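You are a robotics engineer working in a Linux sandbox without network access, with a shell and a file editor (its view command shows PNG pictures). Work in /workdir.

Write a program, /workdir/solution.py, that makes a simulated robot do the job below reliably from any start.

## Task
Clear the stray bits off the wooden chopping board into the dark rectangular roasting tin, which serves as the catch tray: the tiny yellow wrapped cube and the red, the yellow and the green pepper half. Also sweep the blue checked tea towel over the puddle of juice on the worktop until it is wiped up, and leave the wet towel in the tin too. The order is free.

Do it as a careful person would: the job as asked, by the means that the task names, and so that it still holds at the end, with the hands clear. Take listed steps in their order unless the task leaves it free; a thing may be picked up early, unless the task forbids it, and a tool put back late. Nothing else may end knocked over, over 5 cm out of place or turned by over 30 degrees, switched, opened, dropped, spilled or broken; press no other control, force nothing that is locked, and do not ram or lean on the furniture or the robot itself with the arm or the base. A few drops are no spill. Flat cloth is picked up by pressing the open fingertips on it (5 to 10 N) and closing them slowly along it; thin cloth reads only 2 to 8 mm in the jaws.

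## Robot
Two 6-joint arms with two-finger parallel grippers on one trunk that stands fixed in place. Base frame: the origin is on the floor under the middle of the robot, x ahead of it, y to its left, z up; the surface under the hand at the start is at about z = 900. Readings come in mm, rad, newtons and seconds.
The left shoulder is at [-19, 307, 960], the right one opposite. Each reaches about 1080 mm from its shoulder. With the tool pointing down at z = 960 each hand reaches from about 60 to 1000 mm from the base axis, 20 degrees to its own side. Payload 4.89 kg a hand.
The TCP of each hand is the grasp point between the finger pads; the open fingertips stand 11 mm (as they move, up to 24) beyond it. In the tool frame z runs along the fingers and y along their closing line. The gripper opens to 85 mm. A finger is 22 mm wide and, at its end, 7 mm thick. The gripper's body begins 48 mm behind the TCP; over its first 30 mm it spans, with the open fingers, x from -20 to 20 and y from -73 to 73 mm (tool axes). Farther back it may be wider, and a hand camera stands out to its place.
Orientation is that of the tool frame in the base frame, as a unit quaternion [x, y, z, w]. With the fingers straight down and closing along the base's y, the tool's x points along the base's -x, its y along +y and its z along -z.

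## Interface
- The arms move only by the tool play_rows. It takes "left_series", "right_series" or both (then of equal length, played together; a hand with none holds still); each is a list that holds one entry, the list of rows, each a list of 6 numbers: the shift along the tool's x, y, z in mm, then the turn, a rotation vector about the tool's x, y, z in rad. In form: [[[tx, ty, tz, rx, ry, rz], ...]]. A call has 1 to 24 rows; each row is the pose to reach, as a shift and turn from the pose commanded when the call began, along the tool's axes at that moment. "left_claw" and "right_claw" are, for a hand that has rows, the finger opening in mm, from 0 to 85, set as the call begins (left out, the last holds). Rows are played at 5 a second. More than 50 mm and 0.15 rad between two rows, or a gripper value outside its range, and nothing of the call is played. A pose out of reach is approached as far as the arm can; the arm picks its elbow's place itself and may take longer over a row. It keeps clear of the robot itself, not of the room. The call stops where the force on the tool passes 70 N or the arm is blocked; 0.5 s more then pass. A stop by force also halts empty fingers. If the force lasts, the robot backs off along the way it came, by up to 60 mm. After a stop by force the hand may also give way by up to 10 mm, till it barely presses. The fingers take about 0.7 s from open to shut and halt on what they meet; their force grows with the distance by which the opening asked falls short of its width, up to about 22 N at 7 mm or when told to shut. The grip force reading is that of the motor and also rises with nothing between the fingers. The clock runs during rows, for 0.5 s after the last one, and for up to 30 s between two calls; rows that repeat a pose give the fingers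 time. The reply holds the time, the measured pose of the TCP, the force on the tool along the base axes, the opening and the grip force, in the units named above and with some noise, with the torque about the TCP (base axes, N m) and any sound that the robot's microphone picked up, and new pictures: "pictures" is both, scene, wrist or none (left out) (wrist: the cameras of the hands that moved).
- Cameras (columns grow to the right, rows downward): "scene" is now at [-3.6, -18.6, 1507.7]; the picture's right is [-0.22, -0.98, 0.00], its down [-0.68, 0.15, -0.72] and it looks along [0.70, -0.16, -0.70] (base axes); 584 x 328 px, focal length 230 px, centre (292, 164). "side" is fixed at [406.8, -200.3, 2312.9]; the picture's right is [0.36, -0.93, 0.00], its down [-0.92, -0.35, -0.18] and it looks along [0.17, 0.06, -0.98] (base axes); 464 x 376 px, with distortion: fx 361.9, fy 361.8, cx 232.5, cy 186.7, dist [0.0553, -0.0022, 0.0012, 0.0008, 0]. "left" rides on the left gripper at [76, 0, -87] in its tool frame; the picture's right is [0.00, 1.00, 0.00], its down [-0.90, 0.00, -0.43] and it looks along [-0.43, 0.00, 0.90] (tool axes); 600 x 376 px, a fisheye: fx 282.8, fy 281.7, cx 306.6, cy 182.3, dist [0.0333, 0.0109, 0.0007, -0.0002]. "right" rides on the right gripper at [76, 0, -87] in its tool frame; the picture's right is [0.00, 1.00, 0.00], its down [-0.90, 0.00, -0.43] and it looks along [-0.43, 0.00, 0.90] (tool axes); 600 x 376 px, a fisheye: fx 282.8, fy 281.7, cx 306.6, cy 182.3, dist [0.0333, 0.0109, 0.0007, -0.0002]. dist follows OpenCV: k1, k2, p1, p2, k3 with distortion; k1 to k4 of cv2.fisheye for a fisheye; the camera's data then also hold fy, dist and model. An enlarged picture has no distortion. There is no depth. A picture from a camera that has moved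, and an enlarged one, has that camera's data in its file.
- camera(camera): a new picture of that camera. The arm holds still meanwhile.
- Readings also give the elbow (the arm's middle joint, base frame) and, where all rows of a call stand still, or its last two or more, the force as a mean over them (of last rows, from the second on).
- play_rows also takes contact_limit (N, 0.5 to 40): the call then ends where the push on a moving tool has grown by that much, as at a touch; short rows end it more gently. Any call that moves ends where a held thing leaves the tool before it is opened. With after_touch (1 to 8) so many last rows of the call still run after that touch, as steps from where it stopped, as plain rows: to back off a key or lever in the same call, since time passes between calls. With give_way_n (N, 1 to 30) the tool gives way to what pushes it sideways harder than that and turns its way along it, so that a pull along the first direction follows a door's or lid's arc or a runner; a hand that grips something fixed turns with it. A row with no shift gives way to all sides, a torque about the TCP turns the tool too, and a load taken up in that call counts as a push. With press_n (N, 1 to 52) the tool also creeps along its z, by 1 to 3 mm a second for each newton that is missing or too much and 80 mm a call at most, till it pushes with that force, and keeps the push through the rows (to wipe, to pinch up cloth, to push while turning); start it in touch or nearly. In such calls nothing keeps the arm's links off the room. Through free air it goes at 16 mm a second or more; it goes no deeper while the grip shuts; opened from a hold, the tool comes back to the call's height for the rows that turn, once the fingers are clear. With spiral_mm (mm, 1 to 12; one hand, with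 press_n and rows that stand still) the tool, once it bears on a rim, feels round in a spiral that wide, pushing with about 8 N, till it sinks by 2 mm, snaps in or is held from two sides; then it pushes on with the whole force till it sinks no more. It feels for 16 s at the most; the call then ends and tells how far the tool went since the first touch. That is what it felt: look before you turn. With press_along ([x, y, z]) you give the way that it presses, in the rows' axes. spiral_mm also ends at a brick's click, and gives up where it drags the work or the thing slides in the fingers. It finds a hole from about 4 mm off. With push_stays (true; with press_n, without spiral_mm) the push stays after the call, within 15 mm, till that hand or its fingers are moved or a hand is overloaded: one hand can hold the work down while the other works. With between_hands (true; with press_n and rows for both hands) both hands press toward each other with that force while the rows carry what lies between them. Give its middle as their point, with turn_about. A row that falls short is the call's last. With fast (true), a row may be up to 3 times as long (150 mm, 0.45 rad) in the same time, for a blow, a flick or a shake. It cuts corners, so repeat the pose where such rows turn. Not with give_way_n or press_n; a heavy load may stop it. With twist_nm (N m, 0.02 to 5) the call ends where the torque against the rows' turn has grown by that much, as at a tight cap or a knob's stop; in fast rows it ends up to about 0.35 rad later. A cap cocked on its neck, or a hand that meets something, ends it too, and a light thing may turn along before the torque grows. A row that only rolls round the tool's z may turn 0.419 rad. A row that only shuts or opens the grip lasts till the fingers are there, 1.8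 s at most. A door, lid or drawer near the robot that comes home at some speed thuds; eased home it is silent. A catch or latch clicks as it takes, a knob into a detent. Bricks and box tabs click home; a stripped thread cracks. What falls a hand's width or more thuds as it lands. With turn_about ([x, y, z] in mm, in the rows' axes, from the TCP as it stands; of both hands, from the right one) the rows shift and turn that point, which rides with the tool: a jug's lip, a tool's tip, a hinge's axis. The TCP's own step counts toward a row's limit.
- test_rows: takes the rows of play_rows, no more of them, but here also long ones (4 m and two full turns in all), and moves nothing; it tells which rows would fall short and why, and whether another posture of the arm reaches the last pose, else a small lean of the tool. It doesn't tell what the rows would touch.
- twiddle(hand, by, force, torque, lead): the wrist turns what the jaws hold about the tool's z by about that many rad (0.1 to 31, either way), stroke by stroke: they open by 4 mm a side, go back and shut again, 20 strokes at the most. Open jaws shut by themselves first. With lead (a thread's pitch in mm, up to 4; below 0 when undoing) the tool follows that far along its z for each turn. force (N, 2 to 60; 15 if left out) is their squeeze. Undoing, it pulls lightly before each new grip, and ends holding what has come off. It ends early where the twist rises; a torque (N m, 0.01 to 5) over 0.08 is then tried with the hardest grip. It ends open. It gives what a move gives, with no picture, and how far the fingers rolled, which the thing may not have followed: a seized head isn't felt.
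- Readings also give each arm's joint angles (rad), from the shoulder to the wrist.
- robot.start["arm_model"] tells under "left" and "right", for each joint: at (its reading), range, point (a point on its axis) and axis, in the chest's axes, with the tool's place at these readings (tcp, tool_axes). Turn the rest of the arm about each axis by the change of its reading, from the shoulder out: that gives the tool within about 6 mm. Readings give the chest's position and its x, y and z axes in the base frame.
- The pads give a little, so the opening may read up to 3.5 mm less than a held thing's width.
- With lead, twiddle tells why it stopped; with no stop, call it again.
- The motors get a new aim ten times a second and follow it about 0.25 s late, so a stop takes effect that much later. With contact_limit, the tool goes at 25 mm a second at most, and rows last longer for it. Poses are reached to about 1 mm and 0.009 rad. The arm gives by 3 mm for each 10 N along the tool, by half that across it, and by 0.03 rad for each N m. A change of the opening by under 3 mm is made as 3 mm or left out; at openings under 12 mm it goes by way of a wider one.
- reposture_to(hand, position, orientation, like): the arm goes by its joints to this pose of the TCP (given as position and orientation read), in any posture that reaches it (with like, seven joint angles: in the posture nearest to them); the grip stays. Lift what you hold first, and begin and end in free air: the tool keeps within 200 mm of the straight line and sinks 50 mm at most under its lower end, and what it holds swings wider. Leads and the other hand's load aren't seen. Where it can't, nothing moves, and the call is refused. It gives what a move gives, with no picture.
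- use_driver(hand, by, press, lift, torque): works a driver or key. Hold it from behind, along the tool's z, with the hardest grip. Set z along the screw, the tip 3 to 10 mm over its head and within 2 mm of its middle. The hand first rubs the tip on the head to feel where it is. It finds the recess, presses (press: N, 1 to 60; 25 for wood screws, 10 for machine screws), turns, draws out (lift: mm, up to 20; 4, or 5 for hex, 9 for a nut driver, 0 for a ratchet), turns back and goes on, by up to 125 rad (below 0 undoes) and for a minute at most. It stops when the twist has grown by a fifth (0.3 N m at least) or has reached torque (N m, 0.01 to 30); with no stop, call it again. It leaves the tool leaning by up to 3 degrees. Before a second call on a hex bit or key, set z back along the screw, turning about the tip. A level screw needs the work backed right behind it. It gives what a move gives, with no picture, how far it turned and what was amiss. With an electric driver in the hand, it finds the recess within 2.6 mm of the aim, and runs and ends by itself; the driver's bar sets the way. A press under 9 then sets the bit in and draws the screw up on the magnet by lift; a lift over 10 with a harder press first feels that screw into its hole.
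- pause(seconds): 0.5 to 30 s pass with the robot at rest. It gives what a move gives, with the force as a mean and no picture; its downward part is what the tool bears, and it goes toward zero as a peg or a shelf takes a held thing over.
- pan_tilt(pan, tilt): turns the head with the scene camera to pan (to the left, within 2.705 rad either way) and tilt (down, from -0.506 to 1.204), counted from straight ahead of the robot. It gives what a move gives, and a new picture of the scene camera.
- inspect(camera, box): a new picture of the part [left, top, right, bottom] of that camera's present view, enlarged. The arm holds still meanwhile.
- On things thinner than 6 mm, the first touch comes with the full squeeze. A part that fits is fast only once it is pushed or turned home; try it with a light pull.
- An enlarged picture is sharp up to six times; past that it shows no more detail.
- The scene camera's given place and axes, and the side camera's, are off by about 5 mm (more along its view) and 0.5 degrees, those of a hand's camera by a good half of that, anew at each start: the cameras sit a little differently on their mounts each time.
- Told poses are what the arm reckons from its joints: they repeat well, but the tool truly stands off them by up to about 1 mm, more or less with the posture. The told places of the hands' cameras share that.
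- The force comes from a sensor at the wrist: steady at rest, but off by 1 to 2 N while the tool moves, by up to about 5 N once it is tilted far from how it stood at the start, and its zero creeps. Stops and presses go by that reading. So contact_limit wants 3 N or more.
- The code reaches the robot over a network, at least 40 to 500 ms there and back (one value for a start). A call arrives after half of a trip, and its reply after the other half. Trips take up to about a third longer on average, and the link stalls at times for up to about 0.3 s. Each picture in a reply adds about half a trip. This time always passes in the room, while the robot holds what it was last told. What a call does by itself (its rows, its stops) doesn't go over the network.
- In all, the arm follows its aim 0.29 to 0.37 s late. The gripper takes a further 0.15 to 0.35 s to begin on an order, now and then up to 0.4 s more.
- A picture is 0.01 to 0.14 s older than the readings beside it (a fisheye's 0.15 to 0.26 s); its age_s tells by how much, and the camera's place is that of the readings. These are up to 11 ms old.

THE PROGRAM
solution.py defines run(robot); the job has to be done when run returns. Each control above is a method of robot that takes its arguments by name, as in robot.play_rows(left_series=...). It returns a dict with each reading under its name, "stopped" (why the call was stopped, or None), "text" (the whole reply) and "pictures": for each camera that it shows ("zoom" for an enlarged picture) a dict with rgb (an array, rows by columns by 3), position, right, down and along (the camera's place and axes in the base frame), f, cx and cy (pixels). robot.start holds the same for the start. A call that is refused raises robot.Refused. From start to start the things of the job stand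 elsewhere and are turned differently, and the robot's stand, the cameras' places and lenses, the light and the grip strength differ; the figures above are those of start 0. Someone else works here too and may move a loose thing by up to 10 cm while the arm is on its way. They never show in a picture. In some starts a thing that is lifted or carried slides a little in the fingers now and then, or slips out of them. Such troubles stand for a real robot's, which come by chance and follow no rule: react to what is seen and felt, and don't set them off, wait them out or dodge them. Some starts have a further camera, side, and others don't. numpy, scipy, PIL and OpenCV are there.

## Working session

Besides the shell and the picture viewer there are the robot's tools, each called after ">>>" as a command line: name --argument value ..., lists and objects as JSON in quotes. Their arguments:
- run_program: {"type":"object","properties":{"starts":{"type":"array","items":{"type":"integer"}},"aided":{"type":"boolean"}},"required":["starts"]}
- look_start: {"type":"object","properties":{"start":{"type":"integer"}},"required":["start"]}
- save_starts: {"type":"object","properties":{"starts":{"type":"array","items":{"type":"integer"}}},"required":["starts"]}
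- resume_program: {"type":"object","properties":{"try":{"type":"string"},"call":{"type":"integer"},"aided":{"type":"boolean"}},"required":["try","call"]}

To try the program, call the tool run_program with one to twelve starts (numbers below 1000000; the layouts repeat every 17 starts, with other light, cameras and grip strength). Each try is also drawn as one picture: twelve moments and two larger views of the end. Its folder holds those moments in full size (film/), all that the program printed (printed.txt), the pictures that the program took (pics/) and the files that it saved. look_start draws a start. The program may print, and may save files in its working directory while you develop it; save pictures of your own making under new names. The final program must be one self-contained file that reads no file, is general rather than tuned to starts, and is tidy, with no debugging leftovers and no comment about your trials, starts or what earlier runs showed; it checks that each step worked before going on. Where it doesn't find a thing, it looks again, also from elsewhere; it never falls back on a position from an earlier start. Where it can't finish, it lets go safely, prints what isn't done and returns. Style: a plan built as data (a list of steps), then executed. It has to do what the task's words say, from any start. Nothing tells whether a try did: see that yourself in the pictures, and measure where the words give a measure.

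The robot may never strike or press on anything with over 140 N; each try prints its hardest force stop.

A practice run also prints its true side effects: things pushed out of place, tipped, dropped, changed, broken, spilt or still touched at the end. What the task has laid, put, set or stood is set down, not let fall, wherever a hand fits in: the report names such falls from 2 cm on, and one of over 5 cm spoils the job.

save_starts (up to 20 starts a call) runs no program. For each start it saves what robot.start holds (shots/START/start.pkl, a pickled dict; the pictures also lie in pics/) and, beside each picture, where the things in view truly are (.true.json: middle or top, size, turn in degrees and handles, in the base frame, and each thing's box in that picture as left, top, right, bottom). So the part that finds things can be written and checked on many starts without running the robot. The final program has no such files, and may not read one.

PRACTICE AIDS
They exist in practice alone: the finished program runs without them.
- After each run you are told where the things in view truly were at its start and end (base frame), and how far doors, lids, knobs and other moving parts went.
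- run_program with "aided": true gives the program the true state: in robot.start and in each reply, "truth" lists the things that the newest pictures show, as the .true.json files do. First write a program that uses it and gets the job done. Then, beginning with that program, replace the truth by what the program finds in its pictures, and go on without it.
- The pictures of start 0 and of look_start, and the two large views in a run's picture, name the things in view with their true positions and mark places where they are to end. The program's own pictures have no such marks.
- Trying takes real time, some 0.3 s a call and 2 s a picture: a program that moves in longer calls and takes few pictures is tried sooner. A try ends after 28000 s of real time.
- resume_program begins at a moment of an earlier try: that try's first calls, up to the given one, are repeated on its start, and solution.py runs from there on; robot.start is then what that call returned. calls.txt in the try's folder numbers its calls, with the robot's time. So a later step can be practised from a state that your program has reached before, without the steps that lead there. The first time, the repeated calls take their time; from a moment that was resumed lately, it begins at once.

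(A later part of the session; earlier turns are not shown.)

View /workdir/dev/v.png

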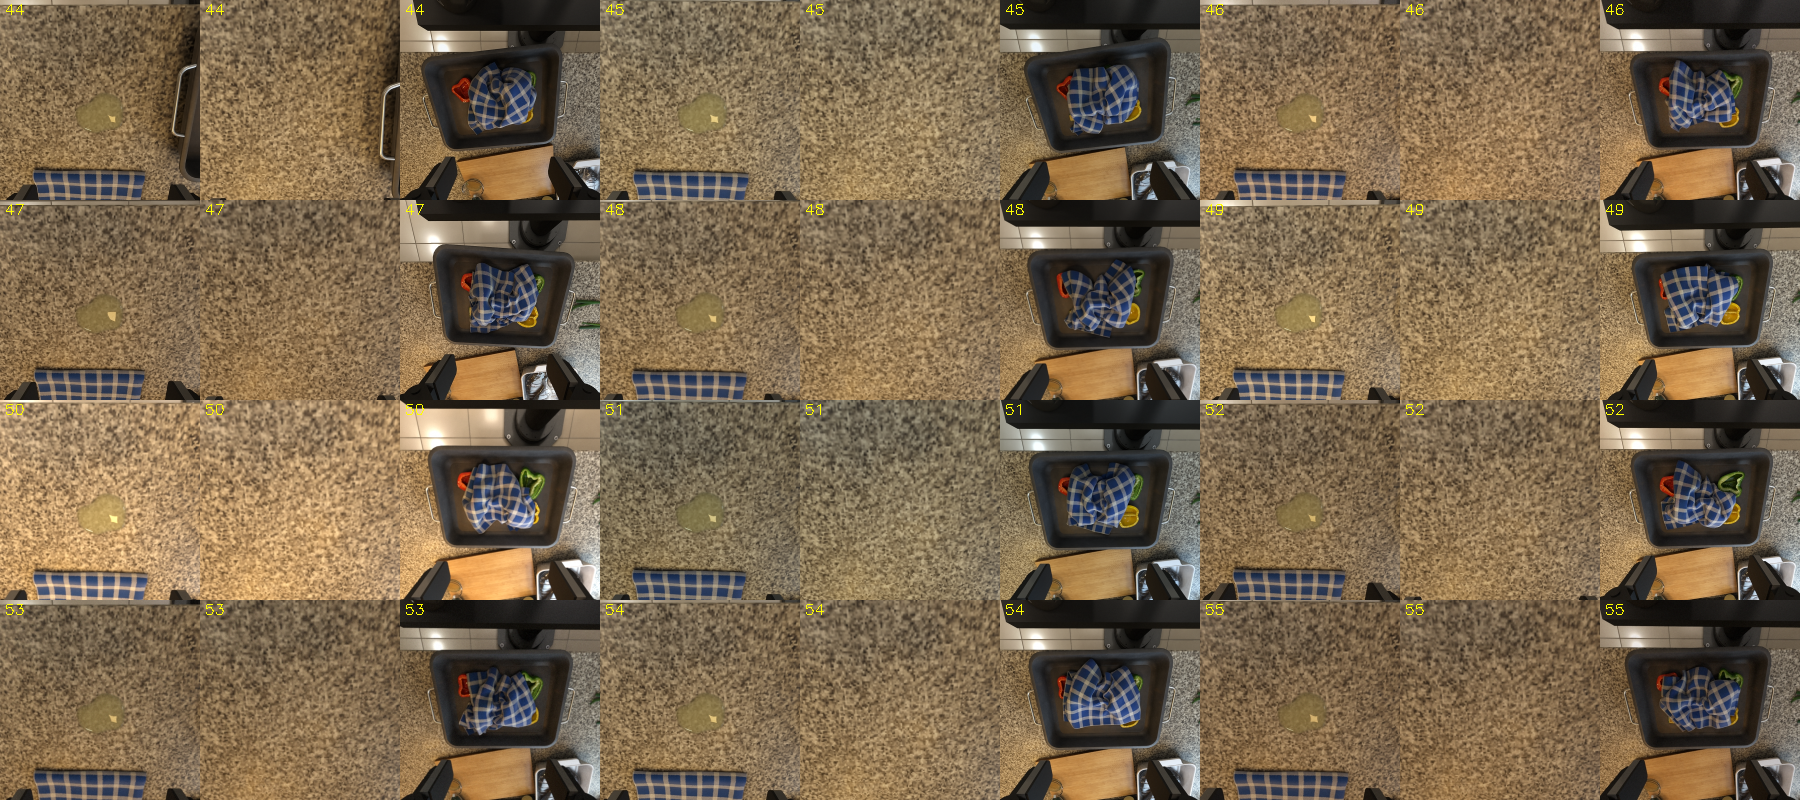

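```bash
cd /workdir && for s in 44 45 52; do echo "#### $s"; grep -B9 "pick -> None" runs/015_start$s/trace.txt | cut -c1-150; grep -A8 "pick -> None" runs/015_start$s/trace.txt | grep "find_bits" | cut -c1-150; done; echo "### 49";  grep -B8 "set_down -> False" runs/015_start49/trace.txt | cut -c1-150; echo; echo grips; for s in $(seq 44 55); do grep -B2 "pick -> [0-9]" runs/015_start$s/trace.txt | grep " op " | sed 's/.* op \([0-9.]*\) g \([0-9.]*\).*/\1:\2/' | tr '\n' ' '; echo; done
```

```text
#### 44
51 t 88.0 [632.5, -222.5, 944.8] yaw 66 F [0.3, 0.1, 0.2] op 63.2 g 0.0 {'claw': 63.3}  
52 t 89.4 [632.5, -222.5, 944.8] yaw 66 F [-0.1, 0.3, 0.1] op 60.5 g 0.1 {'claw': 60.2}  
53 t 90.8 [632.5, -222.5, 944.8] yaw 66 F [-0.1, 0.1, 0.2] op 57.2 g 0.0 {'claw': 57.1}  
54 t 92.2 [632.5, -222.5, 944.8] yaw 66 F [0.1, 0.3, 0.1] op 54.5 g 0.0 {'claw': 54.0}  
55 t 93.6 [632.5, -222.5, 944.8] yaw 66 F [0.0, 0.3, 0.1] op 51.2 g 0.0 {'claw': 50.9}  
56 t 95.0 [632.5, -222.5, 944.8] yaw 66 F [0.2, 0.2, 0.2] op 48.5 g 0.0 {'claw': 47.8}  
57 t 96.5 [632.5, -222.5, 944.8] yaw 66 F [0.1, 0.2, 0.1] op 45.2 g 0.1 {'claw': 44.7}  
58 t 98.3 [632.5, -222.5, 944.8] yaw 66 F [0.0, 0.3, 0.1] op 61.2 g 0.1 {'claw': 61.2}  
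59 t 100.3 [632.6, -221.7, 1022.2] yaw 66 F [-0.3, 0.0, -0.4] op 61.2 g 0.1   
   # pick -> None 
   # find_bits -> [red pepper half@[680.0, -299.0] a3219, yellow pepper half@[681.0, -131.0] a4135, green pepper half@[773.0, -249.0] a4856] 
#### 45
67 t 141.0 [676.9, -178.1, 941.1] yaw 0 F [0.1, 0.3, 0.5] op 85.0 g 0.1 {'contact': 4}  
68 t 142.3 [677.0, -178.1, 941.1] yaw 0 F [0.1, 0.3, 0.5] op 79.2 g 0.0 {'claw': 78.8}  
69 t 143.7 [677.0, -178.1, 941.1] yaw 0 F [0.1, 0.3, 0.5] op 73.3 g 0.0 {'claw': 72.6}  
70 t 145.5 [677.0, -178.1, 941.1] yaw 0 F [0.0, 0.4, 0.4] op 69.0 g 0.0 {'claw': 69.5}  
71 t 147.2 [676.9, -178.1, 941.1] yaw 0 F [-0.1, 0.5, 0.4] op 66.3 g 0.0 {'claw': 66.4}  
72 t 149.2 [676.9, -178.0, 941.2] yaw 0 F [0.2, 0.0, 0.7] op 65.5 g 4.9 {'claw': 63.3} stopped in row 1 (right hand): the held thing left the tool 
73 t 151.1 [677.2, -178.3, 1007.0] yaw 0 F [0.2, 0.4, 0.2] op 63.6 g 0.0  stopped in row 7 (right hand): the held thing left the tool 
74 t 152.7 [677.2, -178.3, 1007.4] yaw 0 F [0.2, 0.6, -0.2] op 79.6 g 0.1 {'claw': 79.6}  
75 t 154.0 [676.9, -178.1, 1020.6] yaw 0 F [0.3, 0.3, -0.2] op 79.6 g 0.0   
   # pick -> None 
   # find_bits -> [yellow pepper half@[676.0, -174.0] a4250, green pepper half@[772.0, -299.0] a4788] 
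#### 52
   # plan_grasp -> Grasp([776.3, -243.2], yaw -12, lean 0.0, w 72.8, z 940.5, cost 42) 
83 t 180.2 [776.4, -242.7, 1031.3] yaw -12 F [-0.1, 0.4, 0.2] op 85.3 g 0.0 {'claw': 85.0}  
84 t 185.6 [776.5, -243.1, 940.4] yaw -12 F [0.4, 0.4, 0.3] op 85.3 g 0.1 {'contact': 4}  
85 t 187.2 [776.5, -243.2, 940.4] yaw -12 F [-0.1, 0.4, 0.1] op 79.2 g 0.1 {'claw': 78.8}  
86 t 188.7 [776.5, -243.1, 940.4] yaw -12 F [0.0, 0.5, 0.1] op 73.3 g 0.7 {'claw': 72.6}  
87 t 190.6 [776.5, -243.1, 940.9] yaw -12 F [0.5, 0.9, 1.2] op 70.8 g 2.6 {'claw': 69.5}  
88 t 192.1 [776.8, -243.2, 941.2] yaw -12 F [0.1, 0.1, 3.8] op 69.5 g 6.7 {'claw': 66.4}  
89 t 194.5 [776.5, -243.2, 1017.1] yaw -12 F [-0.4, 0.6, -1.0] op 66.8 g 0.0  stopped in row 8 (right hand): the held thing left the tool 
90 t 196.7 [776.5, -243.2, 1017.0] yaw -12 F [0.0, 0.2, -0.5] op 82.7 g 0.1 {'claw': 82.8}  
   # pick -> None 
   # find_bits -> [green pepper half@[859.0, -421.0] a2139, green pepper half@[802.0, -232.0] a4400] 
### 49
28 t 48.9 [648.3, -371.4, 945.9] yaw -9 F [0.2, 0.1, 0.6] op 28.1 g 0.0 {'claw': 28.0}  
29 t 50.4 [648.3, -371.4, 945.9] yaw -9 F [0.2, 0.1, 0.6] op 25.2 g 0.1 {'claw': 24.9}  
30 t 51.9 [648.2, -371.3, 946.0] yaw -9 F [0.1, 0.2, 0.4] op 23.2 g 3.4 {'claw': 21.8}  
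31 t 53.0 [648.2, -371.3, 946.1] yaw -9 F [0.4, 0.0, 0.7] op 22.0 g 10.9 {'claw': 18.7}  
32 t 55.3 [648.3, -371.5, 1020.9] yaw -9 F [0.3, 0.4, -0.2] op 22.0 g 11.3   
   # pick -> 26.81 
33 t 58.2 [434.1, -339.0, 1020.9] yaw 2 F [0.4, 0.7, 0.2] op 18.0 g 0.0  stopped in row 11 (right hand): the held thing left the tool 
34 t 59.9 [434.2, -339.0, 1021.0] yaw 2 F [0.4, 0.6, 0.2] op 34.0 g 0.1 {'claw': 34.0}  
   # set_down -> False 

grips
22.8:9.8 22.8:10.6 60.5:7.8 60.0:7.7 63.2:8.1 63.2:8.0 65.5:6.0 65.5:5.9 
31.6:9.5 31.6:9.9 60.5:8.9 60.5:9.2 65.1:6.6 65.1:5.7 65.9:8.4 65.9:7.8 
22.4:12.8 22.4:12.3 59.8:6.0 59.5:6.2 63.7:10.8 63.7:11.0 66.1:6.4 66.1:4.7 
22.4:15.5 22.4:15.6 59.2:6.6 58.8:6.6 63.9:4.9 63.9:4.9 65.6:7.8 65.3:7.1 
22.3:13.1 22.3:13.3 59.8:9.6 59.8:9.3 68.8:5.9 68.8:5.6 68.8:9.3 68.8:8.8 
22.0:10.9 22.0:11.3 59.2:9.2 59.2:8.3 64.8:5.2 64.8:5.2 65.6:6.6 65.6:6.0 
22.9:11.4 22.9:11.5 59.2:4.8 59.2:4.6 63.2:11.2 62.8:10.6 65.5:7.5 65.5:7.0 
31.1:10.4 31.1:10.8 59.1:5.6 59.1:5.1 64.4:4.6 64.4:4.2 63.3:13.4 63.6:11.4 
31.3:7.7 31.3:8.0 59.6:4.9 59.6:5.7 63.2:7.6 63.2:7.3 70.3:8.0 69.9:7.7 
22.5:17.6 22.5:17.7 59.2:6.5 59.2:6.3 69.3:9.9 69.3:8.8 65.9:7.7 65.1:8.8 
31.6:5.9 31.6:5.5 59.7:6.0 59.7:5.9 64.1:8.5 64.1:8.3 66.4:7.6 66.1:7.1 
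22.4:13.6 22.4:13.7 56.8:15.6 56.8:15.1 63.3:12.2 63.3:11.9 65.2:8.3 65.2:6.0 
```

```bash
cd /workdir && cat dev/p1_vision.py
```

```text
"""Clear a chopping board into a roasting tin, wipe up a puddle and leave the towel in the tin.

The right hand does the work. Every picture is redrawn as a top view in base millimetres, in
which things are found by colour, texture and size. Lengths are in mm, angles in rad.
"""
import math
from contextlib import suppress
from dataclasses import dataclass
from functools import partial
from typing import Callable

import cv2
import numpy as np
from scipy import ndimage, optimize
from scipy.spatial.transform import Rotation

WORKTOP_Z = 900.0                       # first guess; measured once the camera is calibrated
BOARD_SIZE, BOARD_HEIGHT = (367.0, 248.0), 18.0
TIN_SIZE, TIN_HEIGHT, TIN_FLOOR = (350.0, 270.0), 65.0, 4.0
TIN_RIM, TIN_HANDLE = 8.0, 28.0
USUAL_STONE = (-0.8, 4.8)               # blueness and brightness of the worktop in ordinary light
MAX_OPENING = 85.0
FINGER_WIDTH = 22.0
UNDER_RIM_LEAN = 0.5
CAMERA_AXES = ("right", "down", "along")


@dataclass(frozen=True)
class Kind:
    """What a bit looks like, and how high it is seen and held above what it lies on."""
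    colour: str
    area: tuple
    length: tuple
    outline_height: float
    tip_height: float


CUBE = "yellow cube"
KINDS = {
    CUBE: Kind("wrapper", (450, 1500), (26, 50), 6.0, 2.5),
    "red pepper half": Kind("red", (1500, 4300), (54, 90), 25.0, 6.0),
    "yellow pepper half": Kind("yellow", (2400, 5400), (58, 94), 27.0, 6.0),
    "green pepper half": Kind("green", (2400, 6200), (62, 110), 26.0, 6.0),
}


# ------------------------------------------------------------------------------ geometry

def unit(angle):
    return np.array([math.cos(angle), math.sin(angle)])


def distance(a, b):
    """The distance of two points on the plan."""
    return math.hypot(a[0] - b[0], a[1] - b[1])


def half_turn(angle):
    """The angle of the same line within a quarter turn of zero."""
    return (angle + math.pi / 2) % math.pi - math.pi / 2


def attitude(yaw=0.0, lean=0.0):
    """Fingers down and closing along the base's y, then leant to point ahead, then turned."""
    return Rotation.from_euler("ZY", [yaw, -lean]) * Rotation.from_quat([0, 1, 0, 0])


def tip_reach(opening):
    """How far the fingertips stand beyond the TCP at this opening."""
    return float(np.interp(opening, [0, 25, 40, 56, 72, 85], [24.5, 24, 22.8, 20.3, 16.2, 11]))


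@dataclass
class Rectangle:
    centre: np.ndarray
    angle: float
    size: tuple

    @property
    def axes(self):
        return np.array([unit(self.angle), unit(self.angle + math.pi / 2)])

    def to_base(self, local):
        return self.centre + np.asarray(local) @ self.axes

    def to_local(self, points):
        return (np.asarray(points) - self.centre) @ self.axes.T

    def depth(self, points):
        """How far points lie inside the outline; negative outside."""
        return (np.array(self.size) / 2 - np.abs(self.to_local(points))).min(axis=-1)

    def outward(self, point):
        """The way out through the side that is nearest to a point."""
        local = self.to_local(point)
        axis = np.argmax(np.abs(local) - np.array(self.size) / 2)
        return self.axes[axis] * math.copysign(1, local[axis])

    def ends(self, gaps):
        """Points that lie by these gaps beyond either end of the second axis."""
        return self.to_base([(across * self.size[0] / 2, side * (self.size[1] / 2 + gap))
                             for side in (-1, 1) for across in (-1, 0, 1) for gap in gaps])


def project(picture, points):
    """The columns and rows at which a camera shows points."""
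    rays = np.asarray(points, float) - picture["position"]
    x, y, z = (rays @ picture[axis] for axis in CAMERA_AXES)
    if picture.get("model") == "fisheye":
        radius = np.hypot(x, y) + 1e-9
        angle = np.arctan2(radius, z)
        scale = angle * np.polyval([*picture["dist"][::-1], 1], angle ** 2) / radius
    else:
        scale = 1 / np.maximum(z, 1e-3)
    return (picture["f"] * x * scale + picture["cx"],
            picture.get("fy", picture["f"]) * y * scale + picture["cy"])


def hidden_by_hand(picture, points):
    """Which points the gripper hides from its own camera."""
    tcp, rotation, opening = picture["hand"]
    camera = (picture["position"] - tcp) @ rotation.as_matrix()
    rays = (points - picture["position"]) @ rotation.as_matrix()
    reach = (FINGER_WIDTH / 2 + 2 - camera[0]) / np.minimum(rays[..., 0], -1e-3)
    y, z = np.abs(camera[1] + reach * rays[..., 1]), camera[2] + reach * rays[..., 2]
    finger = (y > 0.35 * opening - 4) & (y < opening / 2 + 16) & (z < tip_reach(opening) + 4)
    return finger | ((y > opening / 2) & (y < 90) & (z < -5)) | (z < -32)


class TopView:
    """A picture redrawn on a level plane: columns run along the base's x, rows along its y."""

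    def __init__(self, picture, centre, radius, z, grain=1.0):
        self.z, self.grain, self.eye = z, grain, picture["position"]
        self.origin = np.asarray(centre[:2], float) - radius
        steps = np.arange(0, 2 * radius, grain)
        self.xy = self.origin + np.dstack(np.meshgrid(steps, steps))
        points = np.dstack([self.xy, np.full(self.xy.shape[:2], z)])
        u, v = (a.astype(np.float32) for a in project(picture, points))
        rgb = picture["rgb"].astype(np.float32)
        shrink = grain * picture["f"] / math.dist(self.eye, [*centre[:2], z])
        rgb = cv2.GaussianBlur(rgb, (0, 0), max(0.5, 0.45 * shrink))
        self.rgb = cv2.remap(rgb, u, v, cv2.INTER_LINEAR, borderMode=cv2.BORDER_REPLICATE)
        self.valid = (u > 1) & (v > 1) & (u < rgb.shape[1] - 2) & (v < rgb.shape[0] - 2)
        if picture.get("model") == "fisheye":
            self.valid &= np.hypot(u - picture["cx"], v - picture["cy"]) < 1.1 * picture["f"]
        if "hand" in picture:
            self.valid &= ~hidden_by_hand(picture, points)
        red, self.light, blue = np.moveaxis(np.log(self.rgb + 6), 2, 0)
        self.redness, self.yellowness = red - self.light, self.light - blue
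        # Stone, wood, metal and their shadows all have a tint near zero, in warm or cool light.
        self.tint = self.yellowness - 2 * self.redness
        if self.valid.any():
            self.tint -= np.median(self.tint[self.valid])

    def blur(self, image, mm):
        return cv2.GaussianBlur(image.astype(np.float32), (0, 0), mm / self.grain)

    def morph(self, mask, operation, mm):
        width = 2 * round(mm / self.grain / 2) + 1
        disc = cv2.getStructuringElement(cv2.MORPH_ELLIPSE, (width, width))
        return cv2.morphologyEx(mask.astype(np.uint8), operation, disc) > 0

    def grow(self, mask, mm):
        return self.morph(mask, cv2.MORPH_DILATE, 2 * mm)

    def solid(self, mask, gap, neck):
        """The mask with gaps and holes filled and with thin parts taken off."""
        filled = ndimage.binary_fill_holes(self.morph(mask & self.valid, cv2.MORPH_CLOSE, gap))
        return self.morph(filled, cv2.MORPH_OPEN, neck)

    def area(self, mask):
        return float(mask.sum()) * self.grain ** 2

    def blobs(self, mask, least_area):
        labels, count = ndimage.label(mask)
        areas = np.bincount(labels.ravel(), minlength=count + 1) * self.grain ** 2
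        return [labels == k for k in range(1, count + 1) if areas[k] >= least_area]

    def whole(self, blob):
        """Whether a blob lies all in view."""
        seen = ndimage.binary_erosion(self.valid, iterations=2)
        return (blob & ~seen).sum() * self.grain < 6

    def outline(self, blob):
        contours, _ = cv2.findContours(blob.astype(np.uint8), cv2.RETR_EXTERNAL, cv2.CHAIN_APPROX_NONE)
        return self.origin + max(contours, key=len)[:, 0] * self.grain

    def at_height(self, points, z):
        """Where points of this view truly are if they lie at another height."""
        return self.eye[:2] + (points - self.eye[:2]) * (self.eye[2] - z) / (self.eye[2] - self.z)

    def shown_at(self, points, z):
        """Where this view shows points that lie at another height."""
        return self.eye[:2] + (points - self.eye[:2]) * (self.eye[2] - self.z) / (self.eye[2] - z)

    def sample(self, image, points):
        columns, rows = np.moveaxis((points - self.origin) / self.grain, -1, 0)
        return ndimage.map_coordinates(np.asarray(image, np.float32), [rows, columns], order=1, mode="nearest")

    def room(self, free):
        """The distance to the nearest place that is not free; negative within such places."""
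        return self.grain * (ndimage.distance_transform_edt(free) - ndimage.distance_transform_edt(~free))

    def speckle(self):
        """The usual fine contrast round each place: high on granite, low on smooth things."""
        fine = np.abs(self.light - self.blur(self.light, 4))
        window = 2 * round(7 / self.grain) + 1
        return cv2.medianBlur(np.clip(fine * 1000, 0, 255).astype(np.uint8), window) / 1000


# ------------------------------------------------------------------------------ finding things

def fit_box(view, feature, size, height, step):
    """The box with its top in the view's plane within whose outline a feature rises by about a step.

    Gives its rectangle and how much of the outline is borne out, from 0 to 1.
    """
    rise = np.dstack(np.gradient(view.blur(feature, 3))[::-1]) * 8 / (view.grain * step)
    rise /= np.sqrt(1 + (rise ** 2).sum(axis=2, keepdims=True))
    rise[view.grow(~view.valid, 8)] = 0
    edges = [(np.roll([side * size[axis] / 2, along], axis), np.roll([-side, 0.0], axis))
             for axis in (0, 1) for side in (-1, 1)
             for along in np.arange(20 - size[1 - axis] / 2, size[1 - axis] / 2 - 19, 4)]
    places, normals = (np.array(part) for part in zip(*edges))
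    middle = view.xy.mean(axis=(0, 1))

    def silhouette(box):
        top, inward = box.to_base(places), normals @ box.axes
        foot = view.shown_at(top, view.z - height)
        return np.where(((foot - top) * inward).sum(axis=1, keepdims=True) < 0, foot, top), inward

    def best_place(angle):
        points, inward = silhouette(Rectangle(middle, angle, size))
        cells = np.round((points - middle) / view.grain).astype(int)
        half = np.abs(cells).max()
        kernel = np.zeros((2 * half + 1, 2 * half + 1, 2), np.float32)
        np.add.at(kernel, (cells[:, 1] + half, cells[:, 0] + half), inward)
        score = sum(cv2.filter2D(rise[..., k], -1, kernel[..., k], borderType=cv2.BORDER_CONSTANT)
                    for k in (0, 1))
        return score.max(), *view.xy.reshape(-1, 2)[score.argmax()], angle

    def misfit(guess):
        points, inward = silhouette(Rectangle(guess[:2], guess[2] / 200, size))
        return -sum(view.sample(rise[..., k], points) @ inward[:, k] for k in (0, 1)) / len(points)

    _, x, y, angle = max(best_place(angle) for angle in np.radians(np.arange(0, 180, 3)))
    start = np.array([x, y, 200 * angle])
    result = optimize.minimize(misfit, start, method="Nelder-Mead",
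                               options={"initial_simplex": start + 4 * np.eye(4, 3), "xatol": 0.2})
    return Rectangle(result.x[:2], result.x[2] / 200 % math.pi, size), -result.fun


def stands_out(view, feature, box, step):
    """Whether a feature is clearly higher just inside a rectangle than round it."""
    depth = box.depth(view.xy)
    inside, around = (view.valid & (np.abs(depth - middle) < 15) for middle in (20, -30))
    return inside.any() and around.any() and np.median(feature[inside]) > np.median(feature[around]) + step


def find_tin(picture, near, radius, worktop):
    view = TopView(picture, near, radius, worktop + TIN_HEIGHT, 3.0)
    rim, quality = fit_box(view, -view.light, tuple(side - TIN_RIM for side in TIN_SIZE), TIN_HEIGHT, 0.5)
    if quality < 0.3 or not stands_out(view, -view.light, rim, 0.25):
        return None
    return Rectangle(rim.centre, rim.angle, TIN_SIZE)


def find_board(picture, near, radius, worktop):
    view = TopView(picture, near, radius, worktop + BOARD_HEIGHT, 3.0)
    warmth = view.redness + view.yellowness
    board, quality = fit_box(view, warmth, BOARD_SIZE, 0.0, 0.3)
    return board if quality > 0.3 and stands_out(view, warmth, board, 0.2) else None


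@dataclass
class Patch:
    """A flat thing as one top view shows it."""
    view: TopView
    mask: np.ndarray

    @property
    def points(self):
        return self.view.xy[self.mask]

    @property
    def centre(self):
        return self.points.mean(axis=0)

    @property
    def angle(self):
        """The direction of its long side."""
        _, (width, height), degrees = cv2.minAreaRect(self.view.outline(self.mask).astype(np.float32))
        return half_turn(math.radians(degrees + (90 if width < height else 0)))


def cloth_mask(view):
    """What is checked with blue, judged against the stone; where glare lights it up, a paler blue will do."""
    blueness = -2 * view.yellowness - view.redness
    stone = view.valid & (view.speckle() > 0.035) & (blueness < -0.3)
    usual = np.median([blueness[stone], view.light[stone]], axis=1) if view.area(stone) > 5000 else USUAL_STONE
    blueness, bright = blueness - usual[0], view.light > usual[1] - 0.55
    cloth = view.solid(view.morph(blueness > np.where(bright, 0.88, 1.1), cv2.MORPH_OPEN, 7), 30, 14)
    return ndimage.binary_propagation(cloth & view.morph(blueness > 1.25, cv2.MORPH_OPEN, 7), mask=cloth)


def find_towel(picture, near, radius, z):
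    view = TopView(picture, near, radius, z, 2.0)
    blobs = view.blobs(cloth_mask(view), 8000)
    return Patch(view, max(blobs, key=np.sum)) if blobs else None


def juice_mask(view):
    """What has the faint yellow tint of juice."""
    tint = view.blur(view.tint, 2.5)
    return view.valid & (tint > 0.12) & ~view.grow(cloth_mask(view), 8)


def juice_left(picture, puddle):
    """How many square millimetres of a puddle are still wet; None if its place is not in plain view."""
    view = TopView(picture, puddle.centre, 120, puddle.view.z, 2.0)
    place = puddle.view.sample(puddle.mask, view.xy) > 0.5
    if (place & (~view.valid | view.grow(cloth_mask(view), 8))).sum() > 0.03 * place.sum():
        return None
    return view.area(view.morph(juice_mask(view), cv2.MORPH_OPEN, 4) & view.grow(place, 15))


def find_puddle(picture, near, radius, worktop):
    """A smooth, tinted patch that has speckled worktop of like brightness all round it."""
    view = TopView(picture, near, radius, worktop, 2.0)
    speckle, best, least = view.speckle(), None, 0.8
    for blob in view.blobs(view.solid(juice_mask(view), 8, 8), 800):
        ring = view.grow(blob, 30) & ~view.grow(blob, 10) & view.valid
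        if not view.whole(blob) or np.percentile(view.tint[blob], 90) > 0.6:
            continue
        if np.abs(np.percentile(view.light[ring], [25, 75]) - np.median(view.light[blob])).max() > 0.5:
            continue
        if abs(np.median(view.redness[ring]) - np.median(view.redness[blob])) > 0.15:
            continue
        smoothness = np.median(speckle[blob]) / (np.percentile(speckle[ring], 25) + 1e-3)
        if smoothness < least:
            best, least = Patch(view, blob), smoothness
    return best


@dataclass
class Bit:
    name: str
    view: TopView
    mask: np.ndarray
    outline: np.ndarray
    centre: np.ndarray
    support: float
    full_size: bool                     # else it has tumbled, is partly hidden or only resembles the bit


def colour_masks(view):
    """For each colour of the bits, the solid shapes that have it."""
    tint = np.where(view.yellowness > 0, view.tint, 0)
    vivid = tint > 0.4
    mostly_green = view.blur(vivid & (view.redness < 0.1), 6) > 0.5 * view.blur(vivid, 6)
    masks = {
        "red": view.solid((view.tint < -0.6) & (view.redness > 0.55), 5, 9),
        "green": view.solid((tint > 0.55) & mostly_green, 5, 15),
        "yellow": view.solid(vivid & ~mostly_green, 5, 21),
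    }
    large = np.zeros_like(view.valid)
    for mask in masks.values():
        for blob in view.blobs(mask, KINDS[CUBE].area[1]):
            large |= blob
    masks["wrapper"] = view.solid((tint > 0.3) & ~view.grow(large, 3), 17, 7)
    return masks


def find_bits(view, support_at):
    """Everything in a view that has the colour and size of one of the bits."""
    masks = colour_masks(view)
    bits = []
    for name, kind in KINDS.items():
        for blob in view.blobs(masks[kind.colour], 0.6 * kind.area[0]):
            support = support_at(view.at_height(view.xy[blob].mean(axis=0), view.z + kind.outline_height))
            outline = view.at_height(view.outline(blob), support + kind.outline_height)
            polygon = outline.astype(np.float32)
            area, length = cv2.contourArea(polygon), 2 * cv2.minEnclosingCircle(polygon)[1]
            if not (0.6 * kind.area[0] < area < kind.area[1] and 0.8 * kind.length[0] < length < kind.length[1]):
                continue
            if not view.whole(blob) or area < 0.85 * cv2.contourArea(cv2.convexHull(polygon)):
                continue
            if name == CUBE and np.percentile(view.tint[blob], 90) < 0.5:
                continue
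            centre = view.at_height(view.xy[blob].mean(axis=0), support + kind.outline_height)
            full_size = area > kind.area[0] and length > kind.length[0]
            bits.append(Bit(name, view, blob, outline, centre, support, full_size))
    return bits


@dataclass
class Grasp:
    centre: np.ndarray
    yaw: float
    lean: float
    width: float
    opening: float
    z: float
    cost: float

    @property
    def rotation(self):
        return attitude(self.yaw, self.lean)

    def approach(self, z):
        """The TCP at a height on its way in along the fingers."""
        return np.array([*self.centre - unit(self.yaw) * math.tan(self.lean) * (z - self.z + 12), z])


def room_round(bit, board):
    """Maps of the room to other things and to anything that is not bare board."""
    view = bit.view
    own = view.grow(bit.mask, 6) | ~view.valid
    on_board = board.depth(view.xy)
    plain = np.abs(view.blur(view.tint, 1)) < 0.25
    sharp = np.abs(view.light - view.blur(view.light, 2)) > 0.07
    sharp = view.solid(sharp & ~own & (on_board > 4), 9, 3)
    wood = plain & ~sharp & (on_board > 0)
    stone = plain & (view.speckle() > 0.035) & (on_board < 0)
    free = view.morph(wood | stone | own, cv2.MORPH_CLOSE, 3)
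    return view.room(free), view.room(wood | own)


def plan_grasp(bit, board, tin, failures, keep_yaw=None):
    """The way to close the fingers on a bit that is narrow, square to its sides, roomy and untried.

    For a bit that lies under the tin's overhanging rim, the hand leans in from outside.
    """
    kind, view = KINDS[bit.name], bit.view
    room, bare_room = room_round(bit, board)
    local = bit.outline - bit.centre
    avoid = [grasp.yaw for grasp in failures if distance(grasp.centre, bit.centre) < 15]
    under_rim = tin.depth(bit.outline).max() > -22 and board.depth(bit.centre) < 25
    outward = tin.outward(bit.centre)

    def sides(yaw, shift, half):
        across, closing = local @ unit(yaw), local @ unit(yaw + math.pi / 2)
        strip = closing[np.abs(across - np.clip(shift, across.min() + 1, across.max() - 1)) <= half]
        return np.array([strip.min(), strip.max()])

    grasps = []
    for yaw in np.radians(np.arange(-90, 90, 3)):
        if under_rim and abs(unit(yaw) @ outward) < 0.85:
            continue
        for shift in (0.0,) if bit.name == CUBE else (-8.0, -4.0, 0.0, 4.0, 8.0):
            low, high = sides(yaw, shift, FINGER_WIDTH / 2)
            width = high - low
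            opening = min(MAX_OPENING, width + 22)
            centre = bit.centre + shift * unit(yaw) + (low + high) / 2 * unit(yaw + math.pi / 2)
            slant = (sides(yaw, shift + 7, 3) - sides(yaw, shift - 7, 3)) / 14
            tipping = width - min(np.ptp(sides(yaw + turn, shift, FINGER_WIDTH / 2)) for turn in (-0.2, 0, 0.2))
            hand = Rectangle(centre, yaw, (FINGER_WIDTH, opening))
            fingers = view.shown_at(hand.ends((3, 10)), bit.support + kind.outline_height)
            on_ledge = board.depth(bit.centre) <= 0 and board.depth(hand.ends((0, 9))).max() > -3
            tip_height = BOARD_HEIGHT + 2 if on_ledge else kind.tip_height
            cost = (0.3 * width + 2.5 * max(0, width - 70) + 6 * max(0, width - 77) + 0.6 * abs(shift)
                    + 22 * abs(slant[1] - slant[0]) + 10 * abs(slant.sum()) + 2.5 * tipping
                    + 1.5 * np.clip(10 - view.sample(room, fingers).min(), 0, 25)
                    + 0.5 * np.clip(10 - view.sample(bare_room, fingers).min(), 0, 20)
                    + (1 if under_rim else 3) * np.clip(tin.depth(hand.ends((30,))).max() + 10, 0, 40)
                    + 6 * max(0, tip_height + 8 - kind.outline_height) * on_ledge
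                    + sum(30 for other in avoid if abs(half_turn(yaw - other)) < 0.3))
            if keep_yaw is not None:
                cost += min(8, 15 * abs(half_turn(yaw - keep_yaw)))
            aim = yaw if keep_yaw is None else keep_yaw + half_turn(yaw - keep_yaw)
            lean = -math.copysign(UNDER_RIM_LEAN, unit(aim) @ outward) if under_rim else 0.0
            z = bit.support + tip_height + tip_reach(width) * math.cos(lean) + FINGER_WIDTH / 2 * abs(math.sin(lean))
            grasps.append(Grasp(centre, aim, lean, width, opening, z, cost))
    return min(grasps, key=lambda grasp: grasp.cost)


def remounted(picture, correction):
    """The picture with its camera shifted and turned along and about its own axes."""
    axes = np.array([picture[axis] for axis in CAMERA_AXES])
    turned = Rotation.from_rotvec(correction[3:6]).as_matrix().T @ axes
    return {**picture, "position": picture["position"] + correction[:3] @ axes, **dict(zip(CAMERA_AXES, turned))}


def calibrate(pictures, centre, worktop):
    """The camera's mounting error and the worktop's height that make views of the stone agree."""
    patch, slack = 18, 24
    views = [TopView(picture, centre, 150, worktop) for picture in pictures]
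    fine = [view.light - view.blur(view.light, 6) for view in views]
    matches = []
    for k in range(1, len(views)):
        usable = ~views[0].grow(~(views[0].valid & views[k].valid), patch + 8)
        for row in range(patch + slack, 300 - patch - slack, 20):
            for column in range(patch + slack, 300 - patch - slack, 20):
                if not usable[row, column]:
                    continue
                wanted, searched = (image[row - half:row + half + 1, column - half:column + half + 1]
                                    for image, half in ((fine[0], patch), (fine[k], patch + slack)))
                score = cv2.matchTemplate(searched, wanted, cv2.TM_CCOEFF_NORMED)
                j, i = np.unravel_index(score.argmax(), score.shape)
                if score[j, i] > 0.7 and 0 < min(i, j) and max(i, j) < 2 * slack:
                    lines = score[j, i - 1:i + 2], score[j - 1:j + 2, i]
                    peak = np.array([i, j]) + [(a - c) / (2 * (a - 2 * b + c)) for a, b, c in lines]
                    place = views[0].xy[row, column]
                    matches.append((k, *place, *(place + peak - slack)))
    if len(matches) < 60 or len({match[0] for match in matches}) < 2:
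        return None
    matches = np.array(matches)

    def landing(k, places, guess):
        told, true = pictures[k], remounted(pictures[k], guess)
        rays = np.c_[places, np.full(len(places), worktop)] - told["position"]
        rays = rays @ np.array([told[a] for a in CAMERA_AXES]).T @ np.array([true[a] for a in CAMERA_AXES])
        return true["position"][:2] + rays[:, :2] * (worktop + guess[6] - true["position"][2]) / rays[:, 2:]

    def misfit(guess):
        pairs = [(k, matches[matches[:, 0] == k]) for k in range(1, len(views))]
        return np.concatenate([(landing(0, pair[:, 1:3], guess) - landing(k, pair[:, 3:5], guess)).ravel()
                               for k, pair in pairs])

    spread = np.array([3, 3, 3, 0.005, 0.005, 0.005, 4])
    result = optimize.least_squares(lambda guess: np.r_[misfit(guess), 2 * guess / spread], np.zeros(7),
                                    x_scale=spread, loss="soft_l1")
    if np.median(np.abs(misfit(result.x))) > 1.0:
        return None
    return result.x[:6], worktop + result.x[6]
```

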